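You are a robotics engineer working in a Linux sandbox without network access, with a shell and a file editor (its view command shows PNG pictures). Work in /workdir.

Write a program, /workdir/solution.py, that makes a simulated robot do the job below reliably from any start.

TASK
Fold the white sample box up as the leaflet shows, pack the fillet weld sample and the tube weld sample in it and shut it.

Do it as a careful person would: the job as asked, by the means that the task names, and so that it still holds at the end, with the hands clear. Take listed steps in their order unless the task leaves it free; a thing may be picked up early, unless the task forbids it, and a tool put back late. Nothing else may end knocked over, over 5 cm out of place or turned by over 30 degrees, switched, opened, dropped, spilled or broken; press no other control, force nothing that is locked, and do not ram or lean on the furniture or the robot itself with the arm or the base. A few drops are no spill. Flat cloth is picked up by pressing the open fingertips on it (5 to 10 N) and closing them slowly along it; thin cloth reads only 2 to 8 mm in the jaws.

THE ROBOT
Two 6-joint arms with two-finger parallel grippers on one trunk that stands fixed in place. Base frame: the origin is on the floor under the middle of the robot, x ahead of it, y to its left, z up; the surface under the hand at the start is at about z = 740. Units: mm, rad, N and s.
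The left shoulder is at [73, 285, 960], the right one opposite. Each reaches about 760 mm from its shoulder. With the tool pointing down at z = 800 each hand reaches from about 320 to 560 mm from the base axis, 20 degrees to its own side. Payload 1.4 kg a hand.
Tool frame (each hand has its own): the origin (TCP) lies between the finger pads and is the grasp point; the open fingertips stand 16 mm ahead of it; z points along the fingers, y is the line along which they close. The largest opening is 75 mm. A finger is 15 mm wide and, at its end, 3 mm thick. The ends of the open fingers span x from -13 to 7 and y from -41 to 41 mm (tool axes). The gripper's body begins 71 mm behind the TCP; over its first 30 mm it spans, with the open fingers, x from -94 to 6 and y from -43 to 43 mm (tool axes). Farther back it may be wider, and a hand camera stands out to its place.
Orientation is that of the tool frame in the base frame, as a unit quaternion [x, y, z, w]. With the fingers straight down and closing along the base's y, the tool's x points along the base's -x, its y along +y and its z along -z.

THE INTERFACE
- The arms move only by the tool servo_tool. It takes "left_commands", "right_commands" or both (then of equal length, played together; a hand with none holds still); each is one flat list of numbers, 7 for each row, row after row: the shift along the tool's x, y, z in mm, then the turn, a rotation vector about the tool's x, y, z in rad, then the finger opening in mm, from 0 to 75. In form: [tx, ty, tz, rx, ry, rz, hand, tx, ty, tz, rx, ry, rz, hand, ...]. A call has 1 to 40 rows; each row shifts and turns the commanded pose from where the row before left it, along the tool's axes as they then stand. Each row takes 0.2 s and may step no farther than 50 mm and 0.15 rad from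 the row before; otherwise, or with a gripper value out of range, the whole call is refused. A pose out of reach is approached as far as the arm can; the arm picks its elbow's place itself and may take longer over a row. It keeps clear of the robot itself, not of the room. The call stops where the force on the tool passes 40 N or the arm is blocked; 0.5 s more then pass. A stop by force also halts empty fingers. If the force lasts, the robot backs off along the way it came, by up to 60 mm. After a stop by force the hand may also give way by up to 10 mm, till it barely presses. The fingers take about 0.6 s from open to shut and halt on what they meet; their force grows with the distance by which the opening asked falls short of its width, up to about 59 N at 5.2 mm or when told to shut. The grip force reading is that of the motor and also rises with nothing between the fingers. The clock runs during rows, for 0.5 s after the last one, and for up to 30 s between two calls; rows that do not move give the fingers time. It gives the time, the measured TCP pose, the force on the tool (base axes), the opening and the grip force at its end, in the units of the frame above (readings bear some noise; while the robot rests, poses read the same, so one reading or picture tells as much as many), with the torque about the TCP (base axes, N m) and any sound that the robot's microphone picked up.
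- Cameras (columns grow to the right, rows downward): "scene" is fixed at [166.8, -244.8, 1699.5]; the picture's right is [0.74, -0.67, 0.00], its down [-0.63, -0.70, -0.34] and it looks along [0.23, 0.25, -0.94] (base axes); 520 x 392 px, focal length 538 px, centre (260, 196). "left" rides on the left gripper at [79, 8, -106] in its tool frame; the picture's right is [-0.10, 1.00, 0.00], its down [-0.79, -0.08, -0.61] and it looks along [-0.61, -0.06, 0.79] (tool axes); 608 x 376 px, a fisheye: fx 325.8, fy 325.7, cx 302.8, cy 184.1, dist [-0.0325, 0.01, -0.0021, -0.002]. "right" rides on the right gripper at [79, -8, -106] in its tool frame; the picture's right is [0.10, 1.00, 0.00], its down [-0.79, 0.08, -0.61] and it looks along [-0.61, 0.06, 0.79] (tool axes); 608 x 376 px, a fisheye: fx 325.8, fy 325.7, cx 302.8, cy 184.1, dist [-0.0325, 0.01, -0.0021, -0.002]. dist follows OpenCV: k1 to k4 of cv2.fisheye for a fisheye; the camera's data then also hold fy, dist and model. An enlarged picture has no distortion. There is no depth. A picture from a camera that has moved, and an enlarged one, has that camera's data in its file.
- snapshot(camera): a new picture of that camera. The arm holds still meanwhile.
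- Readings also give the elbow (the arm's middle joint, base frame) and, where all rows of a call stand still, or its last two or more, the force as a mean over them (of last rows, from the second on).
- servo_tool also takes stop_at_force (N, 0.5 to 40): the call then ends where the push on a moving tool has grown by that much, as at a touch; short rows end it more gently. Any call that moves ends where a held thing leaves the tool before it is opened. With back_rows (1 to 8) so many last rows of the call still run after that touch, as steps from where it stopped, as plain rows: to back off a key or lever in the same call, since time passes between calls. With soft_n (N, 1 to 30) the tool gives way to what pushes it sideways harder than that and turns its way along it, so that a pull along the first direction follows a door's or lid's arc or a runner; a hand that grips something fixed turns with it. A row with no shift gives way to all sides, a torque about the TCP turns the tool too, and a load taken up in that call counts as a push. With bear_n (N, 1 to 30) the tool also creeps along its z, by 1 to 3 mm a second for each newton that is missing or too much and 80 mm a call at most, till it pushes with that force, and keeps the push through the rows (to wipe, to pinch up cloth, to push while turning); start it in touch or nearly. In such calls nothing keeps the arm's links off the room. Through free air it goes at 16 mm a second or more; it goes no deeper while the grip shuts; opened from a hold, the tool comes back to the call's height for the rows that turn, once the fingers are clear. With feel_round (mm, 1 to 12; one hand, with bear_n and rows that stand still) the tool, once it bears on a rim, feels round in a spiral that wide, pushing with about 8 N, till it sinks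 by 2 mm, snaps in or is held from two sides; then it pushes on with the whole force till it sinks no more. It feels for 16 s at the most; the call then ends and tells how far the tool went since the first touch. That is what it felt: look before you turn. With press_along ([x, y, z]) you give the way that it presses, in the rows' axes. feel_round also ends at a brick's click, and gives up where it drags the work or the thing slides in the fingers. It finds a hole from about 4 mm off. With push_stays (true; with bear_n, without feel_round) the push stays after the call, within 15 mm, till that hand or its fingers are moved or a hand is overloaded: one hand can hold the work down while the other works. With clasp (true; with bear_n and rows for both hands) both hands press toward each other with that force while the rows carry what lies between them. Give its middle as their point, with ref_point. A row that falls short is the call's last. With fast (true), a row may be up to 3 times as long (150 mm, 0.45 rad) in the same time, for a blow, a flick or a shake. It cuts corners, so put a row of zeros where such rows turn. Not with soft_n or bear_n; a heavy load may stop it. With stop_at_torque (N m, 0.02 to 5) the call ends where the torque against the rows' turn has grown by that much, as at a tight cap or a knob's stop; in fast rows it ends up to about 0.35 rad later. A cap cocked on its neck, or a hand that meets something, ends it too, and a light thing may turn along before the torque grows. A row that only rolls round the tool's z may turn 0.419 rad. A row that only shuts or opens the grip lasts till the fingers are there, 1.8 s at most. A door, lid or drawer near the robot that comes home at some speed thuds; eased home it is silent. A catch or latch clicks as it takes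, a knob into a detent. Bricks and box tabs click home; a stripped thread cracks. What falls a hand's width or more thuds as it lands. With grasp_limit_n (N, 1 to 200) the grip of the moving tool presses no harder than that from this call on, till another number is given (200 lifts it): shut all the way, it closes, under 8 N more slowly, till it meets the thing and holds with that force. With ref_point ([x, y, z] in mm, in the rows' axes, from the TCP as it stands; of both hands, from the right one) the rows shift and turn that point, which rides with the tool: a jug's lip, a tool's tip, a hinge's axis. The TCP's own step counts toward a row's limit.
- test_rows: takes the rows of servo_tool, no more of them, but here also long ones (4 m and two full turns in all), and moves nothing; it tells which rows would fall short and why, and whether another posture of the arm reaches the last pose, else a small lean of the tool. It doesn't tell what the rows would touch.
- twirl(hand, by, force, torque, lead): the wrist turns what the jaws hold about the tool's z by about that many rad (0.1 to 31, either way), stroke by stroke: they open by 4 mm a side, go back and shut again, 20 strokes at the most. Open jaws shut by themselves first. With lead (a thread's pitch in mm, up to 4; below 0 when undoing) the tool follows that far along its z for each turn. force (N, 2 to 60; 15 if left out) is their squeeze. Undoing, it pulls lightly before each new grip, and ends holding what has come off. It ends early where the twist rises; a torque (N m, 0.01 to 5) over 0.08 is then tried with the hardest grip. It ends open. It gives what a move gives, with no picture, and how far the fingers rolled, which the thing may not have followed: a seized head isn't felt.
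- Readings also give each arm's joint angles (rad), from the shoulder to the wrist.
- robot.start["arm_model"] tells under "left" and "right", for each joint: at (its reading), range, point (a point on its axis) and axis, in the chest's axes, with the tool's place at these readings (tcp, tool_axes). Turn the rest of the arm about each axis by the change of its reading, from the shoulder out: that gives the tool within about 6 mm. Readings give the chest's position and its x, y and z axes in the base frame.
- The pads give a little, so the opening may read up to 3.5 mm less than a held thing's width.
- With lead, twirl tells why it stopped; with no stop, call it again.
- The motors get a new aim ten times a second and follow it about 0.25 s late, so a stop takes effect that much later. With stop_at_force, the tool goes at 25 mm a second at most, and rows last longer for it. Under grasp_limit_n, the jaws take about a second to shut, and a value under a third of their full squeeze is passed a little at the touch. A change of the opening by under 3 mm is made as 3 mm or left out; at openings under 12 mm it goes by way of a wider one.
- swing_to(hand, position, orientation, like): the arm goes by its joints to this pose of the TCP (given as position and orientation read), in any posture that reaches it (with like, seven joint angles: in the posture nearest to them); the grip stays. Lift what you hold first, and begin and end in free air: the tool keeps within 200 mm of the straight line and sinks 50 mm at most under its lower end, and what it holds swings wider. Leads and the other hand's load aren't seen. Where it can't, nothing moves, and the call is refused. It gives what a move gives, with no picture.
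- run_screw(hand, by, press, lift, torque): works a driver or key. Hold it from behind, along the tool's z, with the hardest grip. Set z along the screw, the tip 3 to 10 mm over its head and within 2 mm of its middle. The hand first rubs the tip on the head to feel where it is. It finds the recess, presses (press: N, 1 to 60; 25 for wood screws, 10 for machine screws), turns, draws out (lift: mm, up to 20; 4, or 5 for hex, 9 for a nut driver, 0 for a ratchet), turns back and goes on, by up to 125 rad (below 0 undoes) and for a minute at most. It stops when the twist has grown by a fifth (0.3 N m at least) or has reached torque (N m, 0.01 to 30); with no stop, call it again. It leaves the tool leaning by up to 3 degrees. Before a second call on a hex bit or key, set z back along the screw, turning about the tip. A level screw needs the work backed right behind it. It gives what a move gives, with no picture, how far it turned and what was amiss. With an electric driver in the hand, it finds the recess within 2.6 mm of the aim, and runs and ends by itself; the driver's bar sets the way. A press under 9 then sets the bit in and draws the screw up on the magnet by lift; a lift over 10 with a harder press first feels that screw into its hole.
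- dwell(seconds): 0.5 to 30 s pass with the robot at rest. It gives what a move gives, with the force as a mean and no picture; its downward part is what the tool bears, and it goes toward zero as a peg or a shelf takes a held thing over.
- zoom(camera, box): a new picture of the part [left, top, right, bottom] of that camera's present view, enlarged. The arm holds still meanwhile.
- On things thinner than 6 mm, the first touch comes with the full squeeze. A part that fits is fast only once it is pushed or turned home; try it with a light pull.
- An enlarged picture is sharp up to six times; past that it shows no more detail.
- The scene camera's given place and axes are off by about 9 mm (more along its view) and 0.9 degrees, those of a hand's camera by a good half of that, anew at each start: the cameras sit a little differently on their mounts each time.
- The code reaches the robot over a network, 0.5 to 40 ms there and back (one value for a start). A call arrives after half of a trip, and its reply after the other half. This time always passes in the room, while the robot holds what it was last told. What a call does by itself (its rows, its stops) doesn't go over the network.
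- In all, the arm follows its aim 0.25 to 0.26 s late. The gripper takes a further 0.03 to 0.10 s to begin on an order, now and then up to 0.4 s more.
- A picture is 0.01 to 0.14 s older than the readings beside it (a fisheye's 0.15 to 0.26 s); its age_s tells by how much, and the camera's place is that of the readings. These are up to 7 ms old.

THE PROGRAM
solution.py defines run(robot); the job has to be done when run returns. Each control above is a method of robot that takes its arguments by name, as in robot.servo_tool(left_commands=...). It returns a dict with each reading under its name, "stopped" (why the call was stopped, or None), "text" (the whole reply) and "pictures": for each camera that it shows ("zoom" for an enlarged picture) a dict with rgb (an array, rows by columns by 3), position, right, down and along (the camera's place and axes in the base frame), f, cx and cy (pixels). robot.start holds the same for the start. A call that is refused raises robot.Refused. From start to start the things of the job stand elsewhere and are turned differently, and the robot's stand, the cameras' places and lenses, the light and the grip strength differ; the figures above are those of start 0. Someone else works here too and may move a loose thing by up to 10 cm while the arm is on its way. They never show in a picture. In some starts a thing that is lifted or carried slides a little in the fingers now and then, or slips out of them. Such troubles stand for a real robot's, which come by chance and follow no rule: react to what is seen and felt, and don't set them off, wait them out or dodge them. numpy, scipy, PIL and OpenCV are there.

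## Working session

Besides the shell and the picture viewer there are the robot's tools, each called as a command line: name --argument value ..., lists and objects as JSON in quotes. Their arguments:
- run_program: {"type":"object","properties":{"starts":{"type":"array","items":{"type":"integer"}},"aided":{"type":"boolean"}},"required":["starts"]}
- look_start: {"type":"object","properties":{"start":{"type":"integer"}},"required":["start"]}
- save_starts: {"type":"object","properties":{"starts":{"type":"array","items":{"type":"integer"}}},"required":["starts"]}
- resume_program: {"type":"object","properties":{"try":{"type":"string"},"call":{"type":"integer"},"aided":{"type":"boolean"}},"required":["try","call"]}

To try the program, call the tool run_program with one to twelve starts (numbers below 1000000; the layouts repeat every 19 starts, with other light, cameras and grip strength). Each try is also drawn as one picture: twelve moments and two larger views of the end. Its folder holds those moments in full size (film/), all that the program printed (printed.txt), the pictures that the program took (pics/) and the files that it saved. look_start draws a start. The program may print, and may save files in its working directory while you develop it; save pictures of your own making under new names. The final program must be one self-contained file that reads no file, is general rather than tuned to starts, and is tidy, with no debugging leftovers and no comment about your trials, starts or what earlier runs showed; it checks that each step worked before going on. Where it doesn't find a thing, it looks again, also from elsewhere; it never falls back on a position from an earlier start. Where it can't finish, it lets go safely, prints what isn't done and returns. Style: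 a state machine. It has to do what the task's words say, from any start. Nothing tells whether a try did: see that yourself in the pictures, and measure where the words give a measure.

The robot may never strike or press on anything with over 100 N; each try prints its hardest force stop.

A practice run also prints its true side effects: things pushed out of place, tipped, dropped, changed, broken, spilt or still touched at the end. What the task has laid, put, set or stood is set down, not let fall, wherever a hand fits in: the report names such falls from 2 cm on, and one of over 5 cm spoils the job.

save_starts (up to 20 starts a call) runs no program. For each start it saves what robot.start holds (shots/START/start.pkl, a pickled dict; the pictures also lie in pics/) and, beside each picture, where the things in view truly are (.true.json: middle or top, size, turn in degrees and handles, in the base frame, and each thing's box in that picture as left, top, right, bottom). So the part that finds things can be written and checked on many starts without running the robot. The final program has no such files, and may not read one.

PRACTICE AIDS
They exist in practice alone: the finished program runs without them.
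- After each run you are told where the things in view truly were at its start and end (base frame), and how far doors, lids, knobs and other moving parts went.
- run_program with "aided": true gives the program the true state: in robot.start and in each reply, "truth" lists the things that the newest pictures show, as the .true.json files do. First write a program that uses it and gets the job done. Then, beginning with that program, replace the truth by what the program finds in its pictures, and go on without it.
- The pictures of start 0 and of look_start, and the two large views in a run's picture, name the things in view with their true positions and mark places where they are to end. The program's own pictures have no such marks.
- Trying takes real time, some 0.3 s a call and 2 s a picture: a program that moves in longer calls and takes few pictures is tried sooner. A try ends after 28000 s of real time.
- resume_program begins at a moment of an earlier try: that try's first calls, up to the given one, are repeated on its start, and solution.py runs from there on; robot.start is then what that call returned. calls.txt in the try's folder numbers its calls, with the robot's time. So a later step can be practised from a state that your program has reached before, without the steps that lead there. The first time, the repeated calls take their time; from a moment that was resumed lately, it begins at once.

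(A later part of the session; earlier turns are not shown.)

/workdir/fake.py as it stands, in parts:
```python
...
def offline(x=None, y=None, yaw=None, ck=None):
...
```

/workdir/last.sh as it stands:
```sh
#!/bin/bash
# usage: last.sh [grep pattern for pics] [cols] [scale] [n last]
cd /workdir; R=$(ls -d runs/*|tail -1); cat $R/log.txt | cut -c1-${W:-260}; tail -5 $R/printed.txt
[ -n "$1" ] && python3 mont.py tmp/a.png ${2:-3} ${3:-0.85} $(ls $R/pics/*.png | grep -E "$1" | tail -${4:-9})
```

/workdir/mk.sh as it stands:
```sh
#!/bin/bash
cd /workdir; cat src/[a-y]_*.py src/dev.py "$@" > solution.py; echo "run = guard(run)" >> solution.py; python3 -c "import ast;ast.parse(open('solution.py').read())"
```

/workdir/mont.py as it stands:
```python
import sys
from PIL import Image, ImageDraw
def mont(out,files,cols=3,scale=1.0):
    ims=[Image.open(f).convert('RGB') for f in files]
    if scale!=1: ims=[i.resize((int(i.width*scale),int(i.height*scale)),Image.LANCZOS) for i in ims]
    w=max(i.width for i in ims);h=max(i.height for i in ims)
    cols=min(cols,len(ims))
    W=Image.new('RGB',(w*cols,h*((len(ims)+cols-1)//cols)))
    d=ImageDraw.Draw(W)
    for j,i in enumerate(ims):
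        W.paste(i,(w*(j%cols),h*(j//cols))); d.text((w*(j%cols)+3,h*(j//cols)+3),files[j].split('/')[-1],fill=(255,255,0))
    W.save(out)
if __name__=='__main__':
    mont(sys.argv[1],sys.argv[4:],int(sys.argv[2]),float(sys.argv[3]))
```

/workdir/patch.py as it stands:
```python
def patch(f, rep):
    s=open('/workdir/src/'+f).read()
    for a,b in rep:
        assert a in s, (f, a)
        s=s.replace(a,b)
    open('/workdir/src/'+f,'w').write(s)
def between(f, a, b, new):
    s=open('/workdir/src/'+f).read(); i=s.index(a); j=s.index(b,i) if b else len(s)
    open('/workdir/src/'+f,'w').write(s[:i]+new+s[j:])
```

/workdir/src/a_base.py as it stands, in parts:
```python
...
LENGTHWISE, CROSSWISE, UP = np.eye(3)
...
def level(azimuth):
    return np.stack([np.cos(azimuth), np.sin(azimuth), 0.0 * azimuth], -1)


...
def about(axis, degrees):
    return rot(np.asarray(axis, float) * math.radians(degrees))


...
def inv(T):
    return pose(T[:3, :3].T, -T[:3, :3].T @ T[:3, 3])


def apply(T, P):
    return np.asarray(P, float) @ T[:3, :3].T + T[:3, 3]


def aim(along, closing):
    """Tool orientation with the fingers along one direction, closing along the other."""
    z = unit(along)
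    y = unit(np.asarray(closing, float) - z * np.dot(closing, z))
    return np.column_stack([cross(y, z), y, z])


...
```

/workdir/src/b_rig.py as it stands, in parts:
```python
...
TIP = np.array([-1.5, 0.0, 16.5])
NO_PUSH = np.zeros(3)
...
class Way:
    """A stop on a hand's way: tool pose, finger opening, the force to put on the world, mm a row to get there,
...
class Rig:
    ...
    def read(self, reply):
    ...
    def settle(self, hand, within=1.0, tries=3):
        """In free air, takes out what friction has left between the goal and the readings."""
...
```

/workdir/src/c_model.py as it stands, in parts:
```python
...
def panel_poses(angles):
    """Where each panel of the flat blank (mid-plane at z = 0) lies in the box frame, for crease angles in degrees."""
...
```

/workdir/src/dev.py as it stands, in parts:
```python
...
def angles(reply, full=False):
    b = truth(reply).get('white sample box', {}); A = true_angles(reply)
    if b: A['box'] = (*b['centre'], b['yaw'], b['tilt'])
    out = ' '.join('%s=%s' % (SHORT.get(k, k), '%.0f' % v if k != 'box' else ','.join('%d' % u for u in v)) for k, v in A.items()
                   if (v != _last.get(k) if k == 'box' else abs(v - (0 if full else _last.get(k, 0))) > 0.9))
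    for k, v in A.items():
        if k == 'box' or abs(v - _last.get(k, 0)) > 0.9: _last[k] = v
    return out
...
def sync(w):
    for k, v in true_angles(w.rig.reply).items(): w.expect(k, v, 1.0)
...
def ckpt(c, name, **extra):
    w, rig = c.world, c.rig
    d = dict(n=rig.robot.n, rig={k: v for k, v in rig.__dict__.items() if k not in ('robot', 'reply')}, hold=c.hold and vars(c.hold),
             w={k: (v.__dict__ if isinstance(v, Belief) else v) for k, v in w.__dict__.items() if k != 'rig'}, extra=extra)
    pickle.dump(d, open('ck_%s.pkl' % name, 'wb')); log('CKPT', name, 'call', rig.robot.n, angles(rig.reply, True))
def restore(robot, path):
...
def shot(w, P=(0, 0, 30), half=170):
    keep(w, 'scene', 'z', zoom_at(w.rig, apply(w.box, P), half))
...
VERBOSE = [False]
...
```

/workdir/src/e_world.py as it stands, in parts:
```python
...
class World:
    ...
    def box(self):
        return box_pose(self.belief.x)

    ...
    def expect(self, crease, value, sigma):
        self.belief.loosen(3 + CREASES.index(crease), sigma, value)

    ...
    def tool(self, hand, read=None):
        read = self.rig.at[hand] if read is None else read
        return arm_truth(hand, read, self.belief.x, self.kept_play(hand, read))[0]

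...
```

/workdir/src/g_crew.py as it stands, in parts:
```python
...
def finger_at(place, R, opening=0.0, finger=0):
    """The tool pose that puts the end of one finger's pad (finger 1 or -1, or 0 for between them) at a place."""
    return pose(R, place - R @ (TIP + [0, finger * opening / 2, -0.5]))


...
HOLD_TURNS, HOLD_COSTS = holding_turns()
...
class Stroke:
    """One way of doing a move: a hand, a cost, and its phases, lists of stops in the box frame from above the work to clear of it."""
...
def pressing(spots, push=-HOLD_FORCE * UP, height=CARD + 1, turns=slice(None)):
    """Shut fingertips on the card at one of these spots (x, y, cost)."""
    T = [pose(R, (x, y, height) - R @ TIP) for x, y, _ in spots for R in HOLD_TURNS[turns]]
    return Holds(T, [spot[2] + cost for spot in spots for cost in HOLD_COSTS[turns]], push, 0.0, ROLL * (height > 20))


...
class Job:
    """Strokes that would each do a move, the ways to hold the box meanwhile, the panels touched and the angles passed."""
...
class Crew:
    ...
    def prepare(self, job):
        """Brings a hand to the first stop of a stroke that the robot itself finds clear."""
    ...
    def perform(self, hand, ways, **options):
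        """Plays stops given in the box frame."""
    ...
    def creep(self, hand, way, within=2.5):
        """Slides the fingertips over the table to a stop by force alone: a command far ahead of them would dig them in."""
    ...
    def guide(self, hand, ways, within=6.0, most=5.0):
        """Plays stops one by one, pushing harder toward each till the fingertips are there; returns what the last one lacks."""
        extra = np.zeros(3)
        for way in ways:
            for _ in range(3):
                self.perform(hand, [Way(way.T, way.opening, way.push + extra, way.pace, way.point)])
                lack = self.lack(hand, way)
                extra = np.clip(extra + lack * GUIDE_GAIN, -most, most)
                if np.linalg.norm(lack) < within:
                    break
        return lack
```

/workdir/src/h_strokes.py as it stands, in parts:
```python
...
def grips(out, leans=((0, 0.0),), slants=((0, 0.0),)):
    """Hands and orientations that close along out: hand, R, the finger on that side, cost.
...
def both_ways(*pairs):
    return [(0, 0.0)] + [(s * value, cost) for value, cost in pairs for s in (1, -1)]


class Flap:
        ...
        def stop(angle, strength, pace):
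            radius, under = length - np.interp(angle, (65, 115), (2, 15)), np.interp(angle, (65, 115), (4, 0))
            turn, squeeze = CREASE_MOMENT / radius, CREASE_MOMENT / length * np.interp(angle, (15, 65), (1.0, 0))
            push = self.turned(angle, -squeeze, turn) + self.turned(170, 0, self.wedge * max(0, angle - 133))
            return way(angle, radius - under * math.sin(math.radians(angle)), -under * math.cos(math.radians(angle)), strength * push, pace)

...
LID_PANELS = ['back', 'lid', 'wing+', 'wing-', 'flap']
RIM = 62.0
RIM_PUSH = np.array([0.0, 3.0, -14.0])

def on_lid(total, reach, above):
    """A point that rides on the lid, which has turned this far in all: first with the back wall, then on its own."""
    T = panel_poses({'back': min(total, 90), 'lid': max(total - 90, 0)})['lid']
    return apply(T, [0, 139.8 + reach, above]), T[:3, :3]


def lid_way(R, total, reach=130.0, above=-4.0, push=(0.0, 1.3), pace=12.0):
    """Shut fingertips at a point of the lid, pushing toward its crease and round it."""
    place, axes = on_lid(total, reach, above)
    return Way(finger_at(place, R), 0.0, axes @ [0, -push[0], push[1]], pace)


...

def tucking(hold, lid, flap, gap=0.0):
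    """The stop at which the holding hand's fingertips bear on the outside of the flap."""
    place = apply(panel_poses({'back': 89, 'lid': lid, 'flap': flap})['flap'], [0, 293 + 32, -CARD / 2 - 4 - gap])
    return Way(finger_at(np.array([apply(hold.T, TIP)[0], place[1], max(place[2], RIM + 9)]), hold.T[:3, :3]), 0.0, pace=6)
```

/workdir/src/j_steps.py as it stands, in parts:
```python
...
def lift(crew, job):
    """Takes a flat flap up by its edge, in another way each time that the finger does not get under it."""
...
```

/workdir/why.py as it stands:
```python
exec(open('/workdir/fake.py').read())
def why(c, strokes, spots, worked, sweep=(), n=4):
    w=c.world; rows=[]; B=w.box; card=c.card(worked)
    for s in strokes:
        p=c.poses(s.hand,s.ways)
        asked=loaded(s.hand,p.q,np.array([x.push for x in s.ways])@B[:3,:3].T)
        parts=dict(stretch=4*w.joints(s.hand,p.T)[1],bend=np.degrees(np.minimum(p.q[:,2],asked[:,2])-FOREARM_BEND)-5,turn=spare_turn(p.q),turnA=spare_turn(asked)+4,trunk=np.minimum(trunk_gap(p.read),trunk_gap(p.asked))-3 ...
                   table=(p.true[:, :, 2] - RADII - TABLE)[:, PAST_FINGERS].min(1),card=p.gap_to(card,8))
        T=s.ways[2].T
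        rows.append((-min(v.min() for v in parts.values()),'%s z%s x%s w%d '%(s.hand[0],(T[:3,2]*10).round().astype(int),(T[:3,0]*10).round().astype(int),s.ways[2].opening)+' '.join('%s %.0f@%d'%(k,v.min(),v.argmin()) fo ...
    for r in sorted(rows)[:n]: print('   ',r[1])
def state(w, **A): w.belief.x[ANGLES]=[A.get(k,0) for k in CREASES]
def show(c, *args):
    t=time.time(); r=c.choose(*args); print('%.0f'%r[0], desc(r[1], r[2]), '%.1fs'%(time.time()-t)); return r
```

```bash
cd /workdir
cat > exp15.py <<'E'


def run(robot):
    c, w, rig = restore(robot, '064/lid0'); sync(w); h = 'left'; VERBOSE[0] = True
    R = about(LENGTHWISE, -35) @ aim(-UP, CROSSWISE * np.sign((inv(w.box) @ w.tool(h))[1, 1]))
    def at(y, z, push): return Way(finger_at(np.array([0, y, z]), R), 0.0, push, 6)
    c.perform(h, [at(306, 12, NO_PUSH)]); rig.settle(h)
    c.perform(h, [at(304, 1, -UP)]); c.creep(h, at(296, 1, np.array([0, -3, -0.7])))
    c.perform(h, [at(296, 1, np.array([0, -4.5, -0.5]))])
    for a in (2, 5, 10, 16, 24, 32): c.perform(h, [lid_way(R, a, 156.5, 0, (4.5, 1.2), 6)])
    shot(w, (0, 150, 60), 200)
    for x in [lid_way(R, 20, 157, 0, (1, 0)), lid_way(R, 10, 170, 0, (0, 0)), lid_way(R, 3, 170, 0, (0, 0)), lid_way(R, 3, 130, 0, (0, 0))]: c.perform(h, [x])
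    for a in np.arange(15, 141, 15):
        c.perform(h, [lid_way(R, a)])
        if a % 30 == 0: shot(w, (0, 100, 60), 200)
    ckpt(c, 'lid1')
E
./mk.sh exp15.py
```

```text
(no output)
```

resume_program --try "064_start1" --call 453 --aided true

```text
start 1: the program ran to its end; ended at 861 s after 28 calls; force stops 0; side effects: sample box roll is still touched; picture: runs/065_start1/film.png
truly, at the start (base frame, mm): white sample box middle [375.0, 14.0, 741.0], turned 35.0 degrees; fillet weld sample middle [452.0, -250.0, 749.0], turned 143.0 degrees; white sample box inside top [374.0, 16.0, 743.0], turned 35.0 degrees; tube weld sample middle [317.0, -239.0, 751.0], turned -115.0 degrees; white sample box left back ear middle [227.0, 41.0, 741.0], turned to 0.0 degrees (shut 90.0, open 0.0); white sample box back wall middle [311.0, 105.0, 741.0], turned to -0.0 degrees (shut 90.0, open 0.0); white sample box left side middle [289.0, -47.0, 741.0], turned to -0.0 degrees (shut 90.0, open 0.0); white sample box left lid wing middle [171.0, 139.0, 741.0], turned to 0.0 degrees (shut 90.0, open 0.0); white sample box lid middle [249.0, 191.0, 741.0], turned to 0.0 degrees (shut 90.0, open 0.0); white sample box right back ear middle [398.0, 163.0, 741.0], turned to 0.0 degrees (shut 90.0, open 0.0); white sample box left front ear middle [351.0, -134.0, 741.0], turned to -0.0 degrees (shut 90.0, open 0.0); white sample box right side middle [461.0, 76.0, 741.0], turned to -0.0 degrees (shut 90.0, open 0.0); white sample box front wall middle [439.0, -76.0, 741.0], turned to -0.0 degrees (shut 90.0, open 0.0); white sample box right lid wing middle [324.0, 248.0, 741.0], turned to 0.0 degrees (shut 90.0, open 0.0); white sample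 box wall top middle [458.0, -102.0, 741.0], turned to -0.0 degrees (shut 90.0, open 0.0); white sample box inner wall middle [476.0, -128.0, 741.0], turned to -0.0 degrees (shut 90.0, open 0.0)
truly, at the end (base frame, mm): white sample box middle [320.0, -167.0, 741.0], turned -33.0 degrees; fillet weld sample middle [296.0, -192.0, 752.0], turned -33.0 degrees; white sample box inside top [321.0, -165.0, 743.0], turned -33.0 degrees; tube weld sample middle [336.0, -135.0, 754.0], turned 147.0 degrees; white sample box wall top middle [278.0, -232.0, 800.0], turned to 85.6 degrees (shut 90.0, open 0.0); white sample box front wall middle [276.0, -235.0, 771.0], turned to 90.5 degrees (shut 90.0, open 0.0); white sample box inner wall middle [280.0, -229.0, 771.0], turned to 93.6 degrees (shut 90.0, open 0.0); white sample box left front ear middle [238.0, -207.0, 771.0], turned to 90.1 degrees (shut 90.0, open 0.0); white sample box right side middle [385.0, -208.0, 771.0], turned to 89.1 degrees (shut 90.0, open 0.0); white sample box left side middle [255.0, -125.0, 771.0], turned to 89.1 degrees (shut 90.0, open 0.0); white sample box right back ear middle [402.0, -127.0, 771.0], turned to 90.8 degrees (shut 90.0, open 0.0); white sample box left back ear middle [321.0, -77.0, 771.0], turned to 93.6 degrees (shut 90.0, open 0.0); white sample box back wall middle [380.0, -73.0, 743.0], turned to 3.2 degrees (shut 90.0, open 0.0); white sample box left lid wing middle [368.0, 45.0, 797.0], turned to 86.7 degrees (shut 90.0, open 0.0); white sample box right lid wing middle [491.0, -34.0, 797.0], turned to 88.5 degrees (shut 90.0, open 0.0); white sample box lid middle [433.0, 10.0, 775.0], turned to 20.2 degrees (shut 90.0, open 0.0)
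truly, parts that move: white sample box left back ear turns from 90 (shut) to 0 (open) degrees: 0 at the start, 0 to 93.7 on the way, 93.6 at the end; white sample box back wall turns from 90 (shut) to 0 (open) degrees: -0 at the start, -0.4 to 25 on the way, 3.2 at the end; white sample box left side turns from 90 (shut) to 0 (open) degrees: -0 at the start, -0 to 89.1 on the way, 89.1 at the end; white sample box left lid wing turns from 90 (shut) to 0 (open) degrees: 0 at the start, 0 to 86.7 on the way, 86.7 at the end; white sample box lid turns from 90 (shut) to 0 (open) degrees: 0 at the start, -0.1 to 67 on the way, 20.2 at the end; white sample box right back ear turns from 90 (shut) to 0 (open) degrees: 0 at the start, 0 to 90.8 on the way, 90.8 at the end; white sample box left front ear turns from 90 (shut) to 0 (open) degrees: -0 at the start, -0 to 90.2 on the way, 90.1 at the end; white sample box right side turns from 90 (shut) to 0 (open) degrees: -0 at the start, -0 to 89.6 on the way, 89.1 at the end
```

```bash
cd /workdir; W=170 ./last.sh "zoom" 3 0.8 6 | grep -v "  look\|RESEED"
```

```text
   . l tip [  2.3 307.6  15.1] w 0 miss [-2 -2 -3] felt [ 0  0 -1] | S+=89 S-=89 be+=91 be-=94 fe-=90 F=90 T=86 I=94 w+=88 w-=87 fl=88 box=317,-168,741,-31,0
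   . l tip [ -0.5 304.8   2.1] w 0 miss [ 1 -1 -1] felt [ 0 -1 -2] | 
   . l tip [ -1.1 296.5   2.8] w 0 miss [ 1  7 -2] felt [ 0 -2 -1] | 
   . l tip [ -1.3 294.9   3.4] w 0 miss [ 1  1 -2] felt [ 0 -5 -3] | 
   . l tip [ -0.6 294.5  16.3] w 0 miss [ 1  1 -7] felt [ 0 -5 -2] | L=3
   . l tip [ -1.  294.2  21.5] w 0 miss [ 1  1 -1] felt [ 0 -5 -1] | 
   . l tip [ -0.9 290.9  42.1] w 0 miss [ 1  2 -3] felt [ 0 -5 -2] | L=7
   . l tip [ -0.7 285.5  62.5] w 0 miss [ 1  2 -2] felt [ 0 -5 -2] | L=10
   . l tip [ -1.1 273.6  91.4] w 0 miss [ 1  4 -2] felt [ 0 -4 -1] | L=17
   . l tip [ 12.7 260.9 113.1] w 0 miss [-12   3   2] felt [-2 -3  1] | L=28 box=320,-167,741,-33,0
   . l tip [  3.  284.   76.8] w 0 miss [-3  0 -2] felt [ 0 -1 -1] | L=21 box=320,-167,741,-32,0
   . l tip [  1.2 304.8  43.3] w 0 miss [-1  2 -2] felt [-1  0  1] | L=8
   . l tip [ -0.7 307.6  16.1] w 0 miss [ 1  2 -3] felt [0 0 0] | 
   . l tip [  4.6 292.   10.5] w 0 miss [ -4 -22   1] felt [-1 -5 -4] | L=7 box=320,-167,741,-33,0
   . l tip [  3.7 282.8  49.3] w 0 miss [ -4 -18  -3] felt [ 0 -4 -2] | L=20
   . l tip [  3.  258.   97.4] w 0 miss [ -3 -11  -6] felt [ 0 -3 -1] | L=33
   . l tip [  1.4 218.6 135.2] w 0 miss [-1 -1 -4] felt [ 0 -1  1] | B=15 L=43
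   . l tip [ -0.  178.6 164.1] w 0 miss [ 0  1 -2] felt [-1 -1  1] | B=25 L=50
   . l tip [  0.1 133.1 182.8] w 0 miss [ 0  1 -1] felt [-1  0  1] | L=67
   . l tip [ -0.9  81.  194.8] w 0 miss [ 1  4 -5] felt [-1  0  1] | B=3 L=20
   . l tip [ -1.3  47.  190.6] w 0 miss [ 1  5 -4] felt [-1  1  1] | 
n
    try: f(robot)
         ~^^^^^^^
  File "solution.py", line 2015, in run
    c.perform(h, [lid_way(R, a)])
    ~~~~~~~~~^^^^^^^^^^^^^^^^^^^^
  File "solution.py", line 1970, in _p
    _perform(self, hand, ways, **k)
    ~~~~~~~~^^^^^^^^^^^^^^^^^^^^^^^
  File "solution.py", line 1333, in perform
    stop = self.rig.play(self.with_hold(hand, rows), **options)
  File "solution.py", line 223, in play
    raise Trouble(f'the {h} hand cannot reach')
<run_path>.Trouble: the left hand cannot reach
```

```bash
cd /workdir
python3 - <<'E'
from patch import *
between('h_strokes.py','def on_lid(','def tucking(','''def on_lid(total, reach, above=0.0):
    """A point that rides on the lid, which has turned this far in all: first with the back wall, then on its own."""
    T = panel_poses({'back': min(total, 90), 'lid': max(total - 90, 0)})['lid']
    return apply(T, [0, 139.8 + reach, above]), T[:3, :3]


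def lid_job(strokes, sweep):
    rim = pressing([(x, -78.5, abs(x) / 30) for x in (0, 25, -25)], RIM_PUSH, RIM, HOLD_TURNS[:, 1, 2] > 0.45)
    return Job(strokes, rim, LID_PANELS, sweep)


def raise_job(top=48.0):
    """Shut fingertips take the lid's far end up by friction, so far that it stays off the table."""
    strokes = []
    for hand, R, _, cost in grips(CROSSWISE, ((30, 0.0), (20, 0.3), (40, 0.5)), both_ways((8, 1.5))):
        def way(total, reach, above=0.0, inward=0.0, upward=0.0, pace=6.0):
            place, axes = on_lid(total, reach, above)
            return Way(finger_at(place, R), 0.0, axes @ [0, -inward, upward], pace)

        carry = [way(a, 156, 0, 2.8, 1.0, 10) for a in np.linspace(12, top, 4)]
        carry += [way(top - 14, 156, 0, 1.5, 0, 12), way(top - 28, 156, pace=12), way(top - 30, 175, pace=12), way(top - 18, 185, pace=20)]
        strokes.append(Stroke(hand, cost, [way(0, 172, 70), way(0, 166, 11, pace=15)], [way(0, 164, 0, 0, -1), way(0, 156, 0, 2.8, -0.7)],
                              [way(0, 156, 0, 3.5, -0.5), way(5, 156, 0, 3.2, 1.0)], [], carry))
    return lid_job(strokes, [{'back': top}])


def close_job(back, lid):
    """Shut fingers get behind the raised lid, take it up by its far edge and push it over the box."""
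    strokes = []
    corner = apply(panel_poses({'back': back, 'lid': lid})['lid'], [0, 293, 0])
    start = math.degrees(math.atan2(corner[2], corner[1] - 81.5))
    for hand, R, finger, cost in grips(CROSSWISE, ((45, 0.0), (35, 0.5)), both_ways((14, 0.5), (28, 2.0))):
        def under(total, inward, upward, off=(0, 0, 0)):
            place, axes = on_lid(total, 153.2)
            return Way(finger_at(place + off + R @ [0, 9 * finger, 20], R), 0.0, axes @ [0, -inward, upward], 12)

        def behind(total, reach, force, pace=12.0):
            place, axes = on_lid(total, reach, -4.5)
            return Way(finger_at(place, R), 0.0, force * axes[:, 2], pace)

        up = [under(start, 0, 0, (0, 24, 50)), under(start, 0, 0, (0, 20, -4)), under(start, 0.8, 0.5, (0, 0, -4))]
        up += [under(a, np.interp(a, (15, 50), (0.8, 0)), 1.0) for a in np.linspace(start + 8, max(start + 12, 62), 4)]
        up += [behind(*stop) for stop in ((78, 128, 1.3), (95, 118, 1.6), (110, 112, 2), (125, 110, 2), (140, 110, 2))]
        strokes.append(Stroke(hand, cost, up, [behind(a, 110, 2.5, 6) for a in (147, 154, 161, 168, 175, 180)]))
    return lid_job(strokes, [{'back': 90, 'lid': a} for a in (30, 50)])


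''')
patch('g_crew.py',[('''        extra = np.zeros(3)
        for way in ways:''','''        extra = lack = np.zeros(3)
        for way in ways:''')])
E
cat > exp15.py <<'E'


def run(robot):
    c, w, rig = restore(robot, '064/440'); sync(w); VERBOSE[0] = True
    lift(c, raise_job()); sync(w); ckpt(c, 'raised')
    s = c.prepare(close_job(w.angles['back'], w.angles['lid']))
    for i, x in enumerate(s.phases[0]):
        c.perform(s.hand, [x])
        if i in (2, 6, 8, 10, 11): shot(w, (0, 100, 60), 200)
    ckpt(c, 'lid1')
E
./mk.sh exp15.py; cat > t21.py <<'E'
exec(open('/workdir/why.py').read())
c,w,rig=offline(ck='064/440')
job=raise_job(); why(c,job.strokes,None,job.worked,n=2); r=show(c,job)
w.expect('back',10,1); w.expect('lid',8,1)
job=close_job(10,8); why(c,job.strokes,None,job.worked,n=2); r=show(c,job)
for x in r[1].ways: print(apply(x.T,TIP), x.push)
E
python3 t21.py
```

```text
    l z[ 1 -3 -9] x[-10   0  -1] w0 
    l z[ 1 -5 -9] x[-10  -1  -1] w0 
10 l z[ 1 -5 -9] x[-10  -1  -1] hold [  0. -78.] z[ 0  5 -8] x[-9  4  3] 0.1s
    l z[ 2 -6 -8] x[-10  -1  -2] w0 
    l z[ 2 -7 -7] x[-10  -2  -2] w0 
9 l z[ 2 -7 -7] x[-10  -2  -2] hold [ 25. -78.] z[-3  5 -8] x[1 9 5] 0.1s
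[  5.  300.9  90. ] [0. 0. 0.]
[  5.  296.9  36. ] [0. 0. 0.]
[  5.  276.9  36. ] [ 0.  -0.9  0.3]
[  5.  266.7  67.7] [ 0.  -0.9  0.7]
[  5.  243.2 107.7] [ 0.  -0.8  0.6]
[  5.  211.4 141.6] [ 0.  -0.8  0.6]
[  5.  173.1 167.8] [ 0.  -0.9  0.5]
[  0.1 124.3 182.5] [ 0.  -1.3  0.3]
[  0.1  75.4 177.4] [ 0.  -1.6 -0.1]
[  0.1  47.1 166.2] [ 0.  -1.9 -0.7]
[  0.1  21.7 152.1] [ 0.  -1.6 -1.1]
[  0.1  -0.2 133.6] [ 0.  -1.3 -1.5]
[  0.1  -8.6 123.1] [ 0.  -1.4 -2.1]
[  0.1 -15.7 111.7] [ 0.  -1.1 -2.2]
[  0.1 -21.4  99.5] [ 0.  -0.8 -2.4]
[  0.1 -25.5  86.7] [ 0.  -0.5 -2.4]
[  0.1 -28.   73.5] [ 0.  -0.2 -2.5]
[  0.1 -28.8  64. ] [ 0.  -0.  -2.5]
```

```bash
cd /workdir; ls; wc -l src/*.py; cat exp15.py
```

```text
exp1.py
exp10.py
exp11.py
exp12.py
exp13.py
exp14.py
exp15.py
exp2.py
exp3.py
exp4.py
exp5.py
exp6.py
exp7.py
exp8.py
exp9.py
fake.py
geo.py
last.sh
layouts.txt
mk.sh
mont.py
patch.py
pics
rect.py
rect2.py
runs
shots
solution.py
src
start0
t1.py
t10.py
t11.py
t12.py
t13.py
t14.py
t15.py
t16.py
t17.py
t18.py
t19.py
t2.py
t20.py
t21.py
t22.py
t3.py
t4.py
t5.py
t6.py
t7.py
t8.py
t9.py
tmp
top.py
viz.py
why.py
   126 src/a_base.py
   183 src/b_rig.py
    88 src/c_model.py
   179 src/d_fit.py
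   170 src/dev.py
   246 src/e_world.py
   122 src/f_plan.py
   422 src/g_crew.py
   266 src/h_strokes.py
    94 src/i_pack.py
    43 src/j_steps.py
    84 src/k_task.py
  2023 total


def run(robot):
    c, w, rig = restore(robot, '064/440'); sync(w); VERBOSE[0] = True
    lift(c, raise_job()); sync(w); ckpt(c, 'raised')
    s = c.prepare(close_job(w.angles['back'], w.angles['lid']))
    for i, x in enumerate(s.phases[0]):
        c.perform(s.hand, [x])
        if i in (2, 6, 8, 10, 11): shot(w, (0, 100, 60), 200)
    ckpt(c, 'lid1')
```

```bash
cd /workdir; cat src/h_strokes.py
```

```text
CREASE_MOMENT, EAR_MOMENT = 200.0, 75.0  # N mm


def grips(out, leans=((0, 0.0),), slants=((0, 0.0),)):
    """Hands and orientations that close along out: hand, R, the finger on that side, cost.

    With a lean the fingertips lead against out; with a slant they lead sideways."""
    across = cross(out, UP)
    for hand in HANDS:
        for finger in (1, -1):
            for lean, lean_cost in leans:
                for slant, slant_cost in slants:
                    yield hand, about(across, -lean) @ about(out, slant) @ aim(-UP, finger * out), finger, lean_cost + slant_cost


def both_ways(*pairs):
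    return [(0, 0.0)] + [(s * value, cost) for value, cost in pairs for s in (1, -1)]


class Flap:
    """Panels that turn about a crease on the table and are bent as far as top.

    Places to take their edge are (along the crease, from the crease to the edge, cost); spots to hold the box are (x, y, cost)."""

    def __init__(self, crease, top, places, spots, wedge=0.0):
        point, axis = PANELS[crease][1:3]
        self.crease, self.top, self.places, self.spots, self.wedge = crease, top, places, spots, wedge
        self.hinge, self.axis = np.array([*point, CARD / 2]), np.array([*axis, 0.0])
        self.out = cross(UP, self.axis)
        self.panels = [name for name in NAMES if moved_by(crease, name)]

    def turned(self, angle, outward, upward):
        return about(self.axis, angle) @ (outward * self.out + upward * UP)

    def place(self, along, angle, radius, above=0.0):
        return self.hinge + along * np.abs(self.axis) + self.turned(angle, radius, above)

    def job(self, strokes):
        return Job(strokes, pressing(self.spots), self.panels, [{self.crease: angle} for angle in np.arange(self.top, 0, -25)])

    def lift_job(self, opening=32.0):
        """Gets one finger under the flat edge and takes the flap round.

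        One corner of the pad lifts the cut edge a little by friction while the finger rocks, so that its other corner
        stays low and can be turned in under the card."""
        strokes = []
        across = cross(self.out, UP)
        for (hand, upright, finger, _), rock, (along, length, cost) in itertools.product(grips(self.out), (1, -1), self.places):
            def way(angle, radius, above, push, pace, yaw=10, lean=10, slant=0):
                R = about(UP, -rock * yaw) @ about(across, -lean) @ about(self.out, -rock * slant) @ upright
                place = self.place(along, angle, radius, above - CARD / 2) - rock * 4 * R @ upright.T @ across
                return Way(finger_at(place, R, opening, finger), opening, push, pace)

            def flat(reach, height, inward=0.0, upward=0.0, pace=4.0, **turn):
                return way(0, length + reach, height, self.turned(0, -inward, upward), pace, **turn)

            first = CREASE_MOMENT / length * min(1.0, 7 / length / math.radians(12))
            near = [flat(6, 45, slant=10), flat(4.5, 7, pace=15, slant=4)]
            edge = [flat(4.5, 0, 0, -1), flat(-1, 0, 3, -0.7)]
            walk = [flat(-1, 0, 2.5, -2.5), flat(-2, 0, 4, -2), flat(-2, 4, 4.5, 0, slant=10), flat(-2, 8, 4.5, first, slant=21),
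                    flat(-2, 8, 4.5, first, slant=21, yaw=-3)]
            carry = self.carry(length, math.degrees(17 / length), self.top, lambda *stop: way(*stop, yaw=-2, lean=11, slant=21))
            strokes.append(Stroke(hand, cost, near, edge, walk + carry[:1], carry[1:4], carry[4:]))
        return self.job(strokes)

    def push_job(self, start, opening=32.0):
        """Gets one finger behind a flap that stands off the table and takes it round."""
        strokes = []
        for (hand, R, finger, tilt_cost), (along, length, cost) in itertools.product(
                grips(self.out, ((11, 0.0), (22, 0.5)), both_ways((20, 0.5))), self.places):
            def way(angle, radius, above, push, pace):
                return Way(finger_at(self.place(along, angle, radius, above - CARD / 2), R, opening, finger), opening, push, pace)

            carry = self.carry(length, start, self.top, way)
            behind = [Way(pose(p=12 * self.out + rise * UP) @ carry[0].T, opening, pace=12) for rise in (50, 0)]
            strokes.append(Stroke(hand, cost + tilt_cost, behind, carry[:2], carry[2:]))
        return self.job(strokes)

    def carry(self, length, start, top, way):
        """The stops that take the flap from one angle up to another with a finger behind it, and ease it back.

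        The edge sticks to the pad at first, so the finger follows its arc till the flap is steep."""
        def stop(angle, strength, pace):
            radius, under = length - np.interp(angle, (65, 115), (2, 15)), np.interp(angle, (65, 115), (4, 0))
            turn, squeeze = CREASE_MOMENT / radius, CREASE_MOMENT / length * np.interp(angle, (15, 65), (1.0, 0))
            push = self.turned(angle, -squeeze, turn) + self.turned(170, 0, self.wedge * max(0, angle - 133))
            return way(angle, radius - under * math.sin(math.radians(angle)), -under * math.cos(math.radians(angle)), strength * push, pace)

        angles = np.union1d(np.arange(start, min(top, 127), 14), np.linspace(min(top, 133), top, 3))
        back = rest_after(top) - 16
        ways = [stop(a, 1.0, 5 if a < 50 else 8) for a in angles]
        ways += [stop(a, 0.6 * (a - back) / (top - back), 14) for a in np.linspace(top, back, 5)[1:]]
        clear = way(back, length + 8, 0, NO_PUSH, 14)
        return ways + [clear, Way(pose(p=35 * UP) @ clear.T, clear.opening)]

    def nudge_job(self, start):
        """Shut fingers push the standing wall in from outside, so that it rests as upright as its crease lets it."""
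        strokes = []
        for hand, R, cost, along in ((h, R, c, a) for h in HANDS for R, c in zip(HOLD_TURNS, HOLD_COSTS) if c < 1 for a in (0,)):
            def way(angle, gap, force=0.0, rise=0.0, pace=6.0):
                T = against(self.place(along, angle, 44, -CARD / 2), self.turned(angle, 0, -1), R, 0.0, 0, gap)
                return Way(pose(p=rise * UP) @ T, 0.0, -force * self.out, pace)

            ways = [way(start, 14, rise=45), way(start, 14, pace=14), way(91, 0, 1.5), way(91, 0, 3), way(91, 0, 3), way(85, 10),
                    way(85, 12, rise=45, pace=14)]
            strokes.append(Stroke(hand, cost, ways))
        return Job(strokes, pressing([(x, y, 0.0) for x in (-30, 30) for y in (-40, 0, 40, 180)]), self.panels)


def rest_after(angle):
    """Where a crease comes to rest after it was bent this far."""
    return max(0.57 * (angle - 12), 0.0)


class Ear:
    """An ear on a standing side wall, and finger poses about its crease."""

    def __init__(self, end, side):
        self.name, self.wall = f'{end} ear{side}', 'side' + side
        self.out = np.array([1.0 if side == '+' else -1.0, 0.0, 0.0])
        self.along = np.array([0.0, 1.0 if end == 'back' else -1.0, 0.0])
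        self.sign = dot(cross(self.out, self.along), UP)

    def job(self, strokes, *touched):
        spots = [(x, y, abs(y) / 120) for x in (-30, 30) for y in (-170, -50, 0, 50, 180)]
        return Job(strokes, pressing(spots), [self.name, *touched], [{self.name: a} for a in (45, 90, 135)])

    def turn_job(self, wall, start, tops=(140, 120, 100)):
        """The fingers take the ear loosely between them and turn with it."""
        strokes = []
        for hand, finger, (slant, slant_cost), top in itertools.product(HANDS, (1, -1), both_ways((14, 0.5), (28, 2.0)), tops):
            def way(wall, angle, opening=7.0, strength=0.0, height=36.0, pace=8.0):
                T = panel_poses({self.wall: wall, self.name: angle})[self.name]
                place = (76.5 + height) * self.out + (78.2 + 44) * self.along
                R = about(UP, slant) @ aim(-self.out, finger * UP)
                return Way(T @ finger_at(place, R), opening, T[:3, 2] * strength * EAR_MOMENT / 44, pace)

            back = rest_after(top)
            ways = [way(wall, start, 34, height=80), way(wall, start, 34, pace=12), way(87, start, pace=6)]
            ways += [way(88, a, strength=0.7) for a in np.linspace(start + 12, top, 2 + int((top - start) / 22))]
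            ways += [way(88, a, strength=0.3, pace=12) for a in np.linspace(top, back, 4)[1:3]]
            ways += [way(87, back, pace=12), way(87, back, 24), way(87, back, 24, height=80, pace=14)]
            strokes.append(Stroke(hand, slant_cost + (max(tops) - top) / 12, ways))
        return self.job(strokes)

    def squash_job(self, start):
        """One finger goes round behind the half-turned ear and pinches it flat on its wall, so that it springs back square."""
        strokes = []
        for hand, R, finger, cost in grips(-self.out, slants=both_ways((12, 0.5), (24, 2.0))):
            def way(angle, gap=0.0, force=0.0, rise=0.0, pace=8.0):
                T = panel_poses({self.wall: 90, self.name: angle})[self.name]
                place = apply(T, (76.5 + 33) * self.out + (78.2 + 35) * self.along - CARD / 2 * UP)
                pad = apply(against(place, -T[:3, 2], R, 0.0, finger, gap), TIP)
                opening = np.interp(angle, (115, 150), (92, 82)) - pad @ self.out
                push = force * T[:3, 2] * (1 if angle < 90 else np.abs(self.along))
                return Way(finger_at(pad + rise * UP, R, opening, finger), opening, push, pace)

            flat = finger_at(74.5 * self.out + 42 * self.along + 34 * UP, R)
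            arc = [way(a, force=np.interp(a, (start, 130), (0.3, 1.5))) for a in np.linspace(start, 145, 6)]
            leave = [way(a, gap, pace=10) for a, gap in ((150, 0), (125, 0), (100, 2), (86, 7))] + [way(86, 7, rise=50, pace=14)]
            strokes.append(Stroke(hand, cost, [way(start, 12, rise=50), way(start, 12, pace=12)] + arc[:-1], arc[-1:],
                                  [Way(flat, 6.5, pace=4)] + [Way(flat, 6.5)] * 4 + leave))
        return self.job(strokes, self.wall)


EARS = [Ear(end, side) for end in ('back', 'front') for side in '+-']
SIDES = [Flap('side' + name, 153, [(0, 58.5, 0.5), (28, 58.5, 0), (-28, 58.5, 0), (55, 58.5, 1), (-55, 58.5, 1)],
              [(-s * x, y, abs(y) / 40) for x in (5, 35) for y in (-60, -30, 0, 30, 60)], 1.15) for name, s in (('+', 1), ('-', -1))]
FRONT = Flap('front', 80, [(0, 120.5, 0), (10, 120.5, 0.5), (-10, 120.5, 0.5)], [(x, y, 0.0) for x in (-25, 0, 25) for y in (-30, 10, 45)])
WINGS = [Flap('wing' + name, 166, [(233, 50.3, 0), (214, 50.3, 0.5), (252, 50.3, 0.5)],
              [(-s * x, y, 0.0) for x in (15, 40) for y in (185, 215, 250, 280)]) for name, s in (('+', 1), ('-', -1))]
TUCK = Flap('flap', 168, [(0, 48.5, 0), (36, 48.5, 0.3), (-36, 48.5, 0.3)], [(x, y, 0.0) for x in (-35, 0, 35) for y in (180, 195)])
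PALM = np.array([-98.0, 0.0, -63.0])


def roll_job(start, curl):
    """One finger takes the front wall up and its inner wall over the ears; the other backs the wall for the pinch.

    The hand is slanted so that its palm then bears on the roll and drives the tabs into their slots."""
    strokes = []
    for hand, R, finger, cost in grips(FRONT.out, both_ways((8, 3.0)), ((22, 0.0), (-22, 0.0))):
        if R[2, 0] < 0:
            continue
        along = 48 * np.sign(R[0, 0])

        def way(y, z, opening, push=NO_PUSH, pace=8.0):
            return Way(finger_at(np.array([along, y, z]), R, opening, -finger), opening, push, pace)

        def bent(wall, inner, force, opening=66.0, off=0.0, rise=0.0, pace=6.0):
            crease = FRONT.place(0, wall, 58.3)
            edge = crease + FRONT.turned(inner, 62, 0) - [0, 7, 9]
            face = crease + FRONT.turned(inner, np.interp(inner, (105, 190, 250), (51, 48, 36)), -1.5 - np.interp(inner, (180, 270), (0, 6.7)))
            _, y, z = edge if inner < 105 else face - [0, 3 * (inner < 170), -4]
            return way(y - off, z + rise, opening or y + 84, [0, force[0], -force[1]], pace)

        def seated(force, opening):
            return Way(finger_at(np.array([along, -77.5, 21.5]), R), opening, -force * UP, 4, PALM)

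        over = [bent(start, start + curl, (0, 0), 66, 12, 50), bent(start, start + curl, (0, 0), 66, 12, pace=14)]
        over += [bent(a, a + curl + (a - start) / 4, (a / 55, 0)) for a in np.linspace(start, 85, 6)]
        over += [bent(92, *stop) for stop in ((115, (3, 1)), (135, (2.5, 2.5)), (155, (1.5, 3.3)), (175, (0.3, 3.8))) if stop[0] > 100 + curl]
        down = [bent(90, *stop) for stop in ((192, (0, 4)), (205, (1, 4), 0), (220, (2, 3.5), 0), (235, (2.5, 3), 0), (250, (2.5, 2), 0))]
        seat = [seated(force, opening) for force, opening in ((10, 14), (19, 14), (19, 0), (24, 0), (24, 13))]
        strokes.append(Stroke(hand, cost, over, down, seat, [seated(0, 13), way(-58, 26, 36.0), way(-58, 100, 36.0, pace=16)]))
    return Job(strokes, pressing([(x, y, 0.0) for x in (-35, 0, 35) for y in (15, 35, 52)]), ROLL + ['side+', 'side-'],
               [{'front': 90, 'top': a, 'inner': 0} for a in (0, 45, 90, 135)])


LID_PANELS = ['back', 'lid', 'wing+', 'wing-', 'flap']
RIM = 62.0
RIM_PUSH = np.array([0.0, 3.0, -14.0])


def on_lid(total, reach, above=0.0):
    """A point that rides on the lid, which has turned this far in all: first with the back wall, then on its own."""
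    T = panel_poses({'back': min(total, 90), 'lid': max(total - 90, 0)})['lid']
    return apply(T, [0, 139.8 + reach, above]), T[:3, :3]


def lid_job(strokes, sweep):
    rim = pressing([(x, -78.5, abs(x) / 30) for x in (0, 25, -25)], RIM_PUSH, RIM, HOLD_TURNS[:, 1, 2] > 0.45)
    return Job(strokes, rim, LID_PANELS, sweep)


def raise_job(top=48.0):
    """Shut fingertips take the lid's far end up by friction, so far that it stays off the table."""
    strokes = []
    for hand, R, _, cost in grips(CROSSWISE, ((30, 0.0), (20, 0.3), (40, 0.5)), both_ways((8, 1.5))):
        def way(total, reach, above=0.0, inward=0.0, upward=0.0, pace=6.0):
            place, axes = on_lid(total, reach, above)
            return Way(finger_at(place, R), 0.0, axes @ [0, -inward, upward], pace)

        carry = [way(a, 156, 0, 2.8, 1.0, 10) for a in np.linspace(12, top, 4)]
        carry += [way(top - 14, 156, 0, 1.5, 0, 12), way(top - 28, 156, pace=12), way(top - 30, 175, pace=12), way(top - 18, 185, pace=20)]
        strokes.append(Stroke(hand, cost, [way(0, 172, 70), way(0, 166, 11, pace=15)], [way(0, 164, 0, 0, -1), way(0, 156, 0, 2.8, -0.7)],
                              [way(0, 156, 0, 3.5, -0.5), way(5, 156, 0, 3.2, 1.0)], [], carry))
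    return lid_job(strokes, [{'back': top}])


def close_job(back, lid):
    """Shut fingers get behind the raised lid, take it up by its far edge and push it over the box."""
    strokes = []
    corner = apply(panel_poses({'back': back, 'lid': lid})['lid'], [0, 293, 0])
    start = math.degrees(math.atan2(corner[2], corner[1] - 81.5))
    for hand, R, finger, cost in grips(CROSSWISE, ((45, 0.0), (35, 0.5)), both_ways((14, 0.5), (28, 2.0))):
        def under(total, inward, upward, off=(0, 0, 0)):
            place, axes = on_lid(total, 153.2)
            return Way(finger_at(place + off + R @ [0, 9 * finger, 20], R), 0.0, axes @ [0, -inward, upward], 12)

        def behind(total, reach, force, pace=12.0):
            place, axes = on_lid(total, reach, -4.5)
            return Way(finger_at(place, R), 0.0, force * axes[:, 2], pace)

        up = [under(start, 0, 0, (0, 24, 50)), under(start, 0, 0, (0, 20, -4)), under(start, 0.8, 0.5, (0, 0, -4))]
        up += [under(a, np.interp(a, (15, 50), (0.8, 0)), 1.0) for a in np.linspace(start + 8, max(start + 12, 62), 4)]
        up += [behind(*stop) for stop in ((78, 128, 1.3), (95, 118, 1.6), (110, 112, 2), (125, 110, 2), (140, 110, 2))]
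        strokes.append(Stroke(hand, cost, up, [behind(a, 110, 2.5, 6) for a in (147, 154, 161, 168, 175, 180)]))
    return lid_job(strokes, [{'back': 90, 'lid': a} for a in (30, 50)])


def tucking(hold, lid, flap, gap=0.0):
    """The stop at which the holding hand's fingertips bear on the outside of the flap."""
    place = apply(panel_poses({'back': 89, 'lid': lid, 'flap': flap})['flap'], [0, 293 + 32, -CARD / 2 - 4 - gap])
    return Way(finger_at(np.array([apply(hold.T, TIP)[0], place[1], max(place[2], RIM + 9)]), hold.T[:3, :3]), 0.0, pace=6)
```

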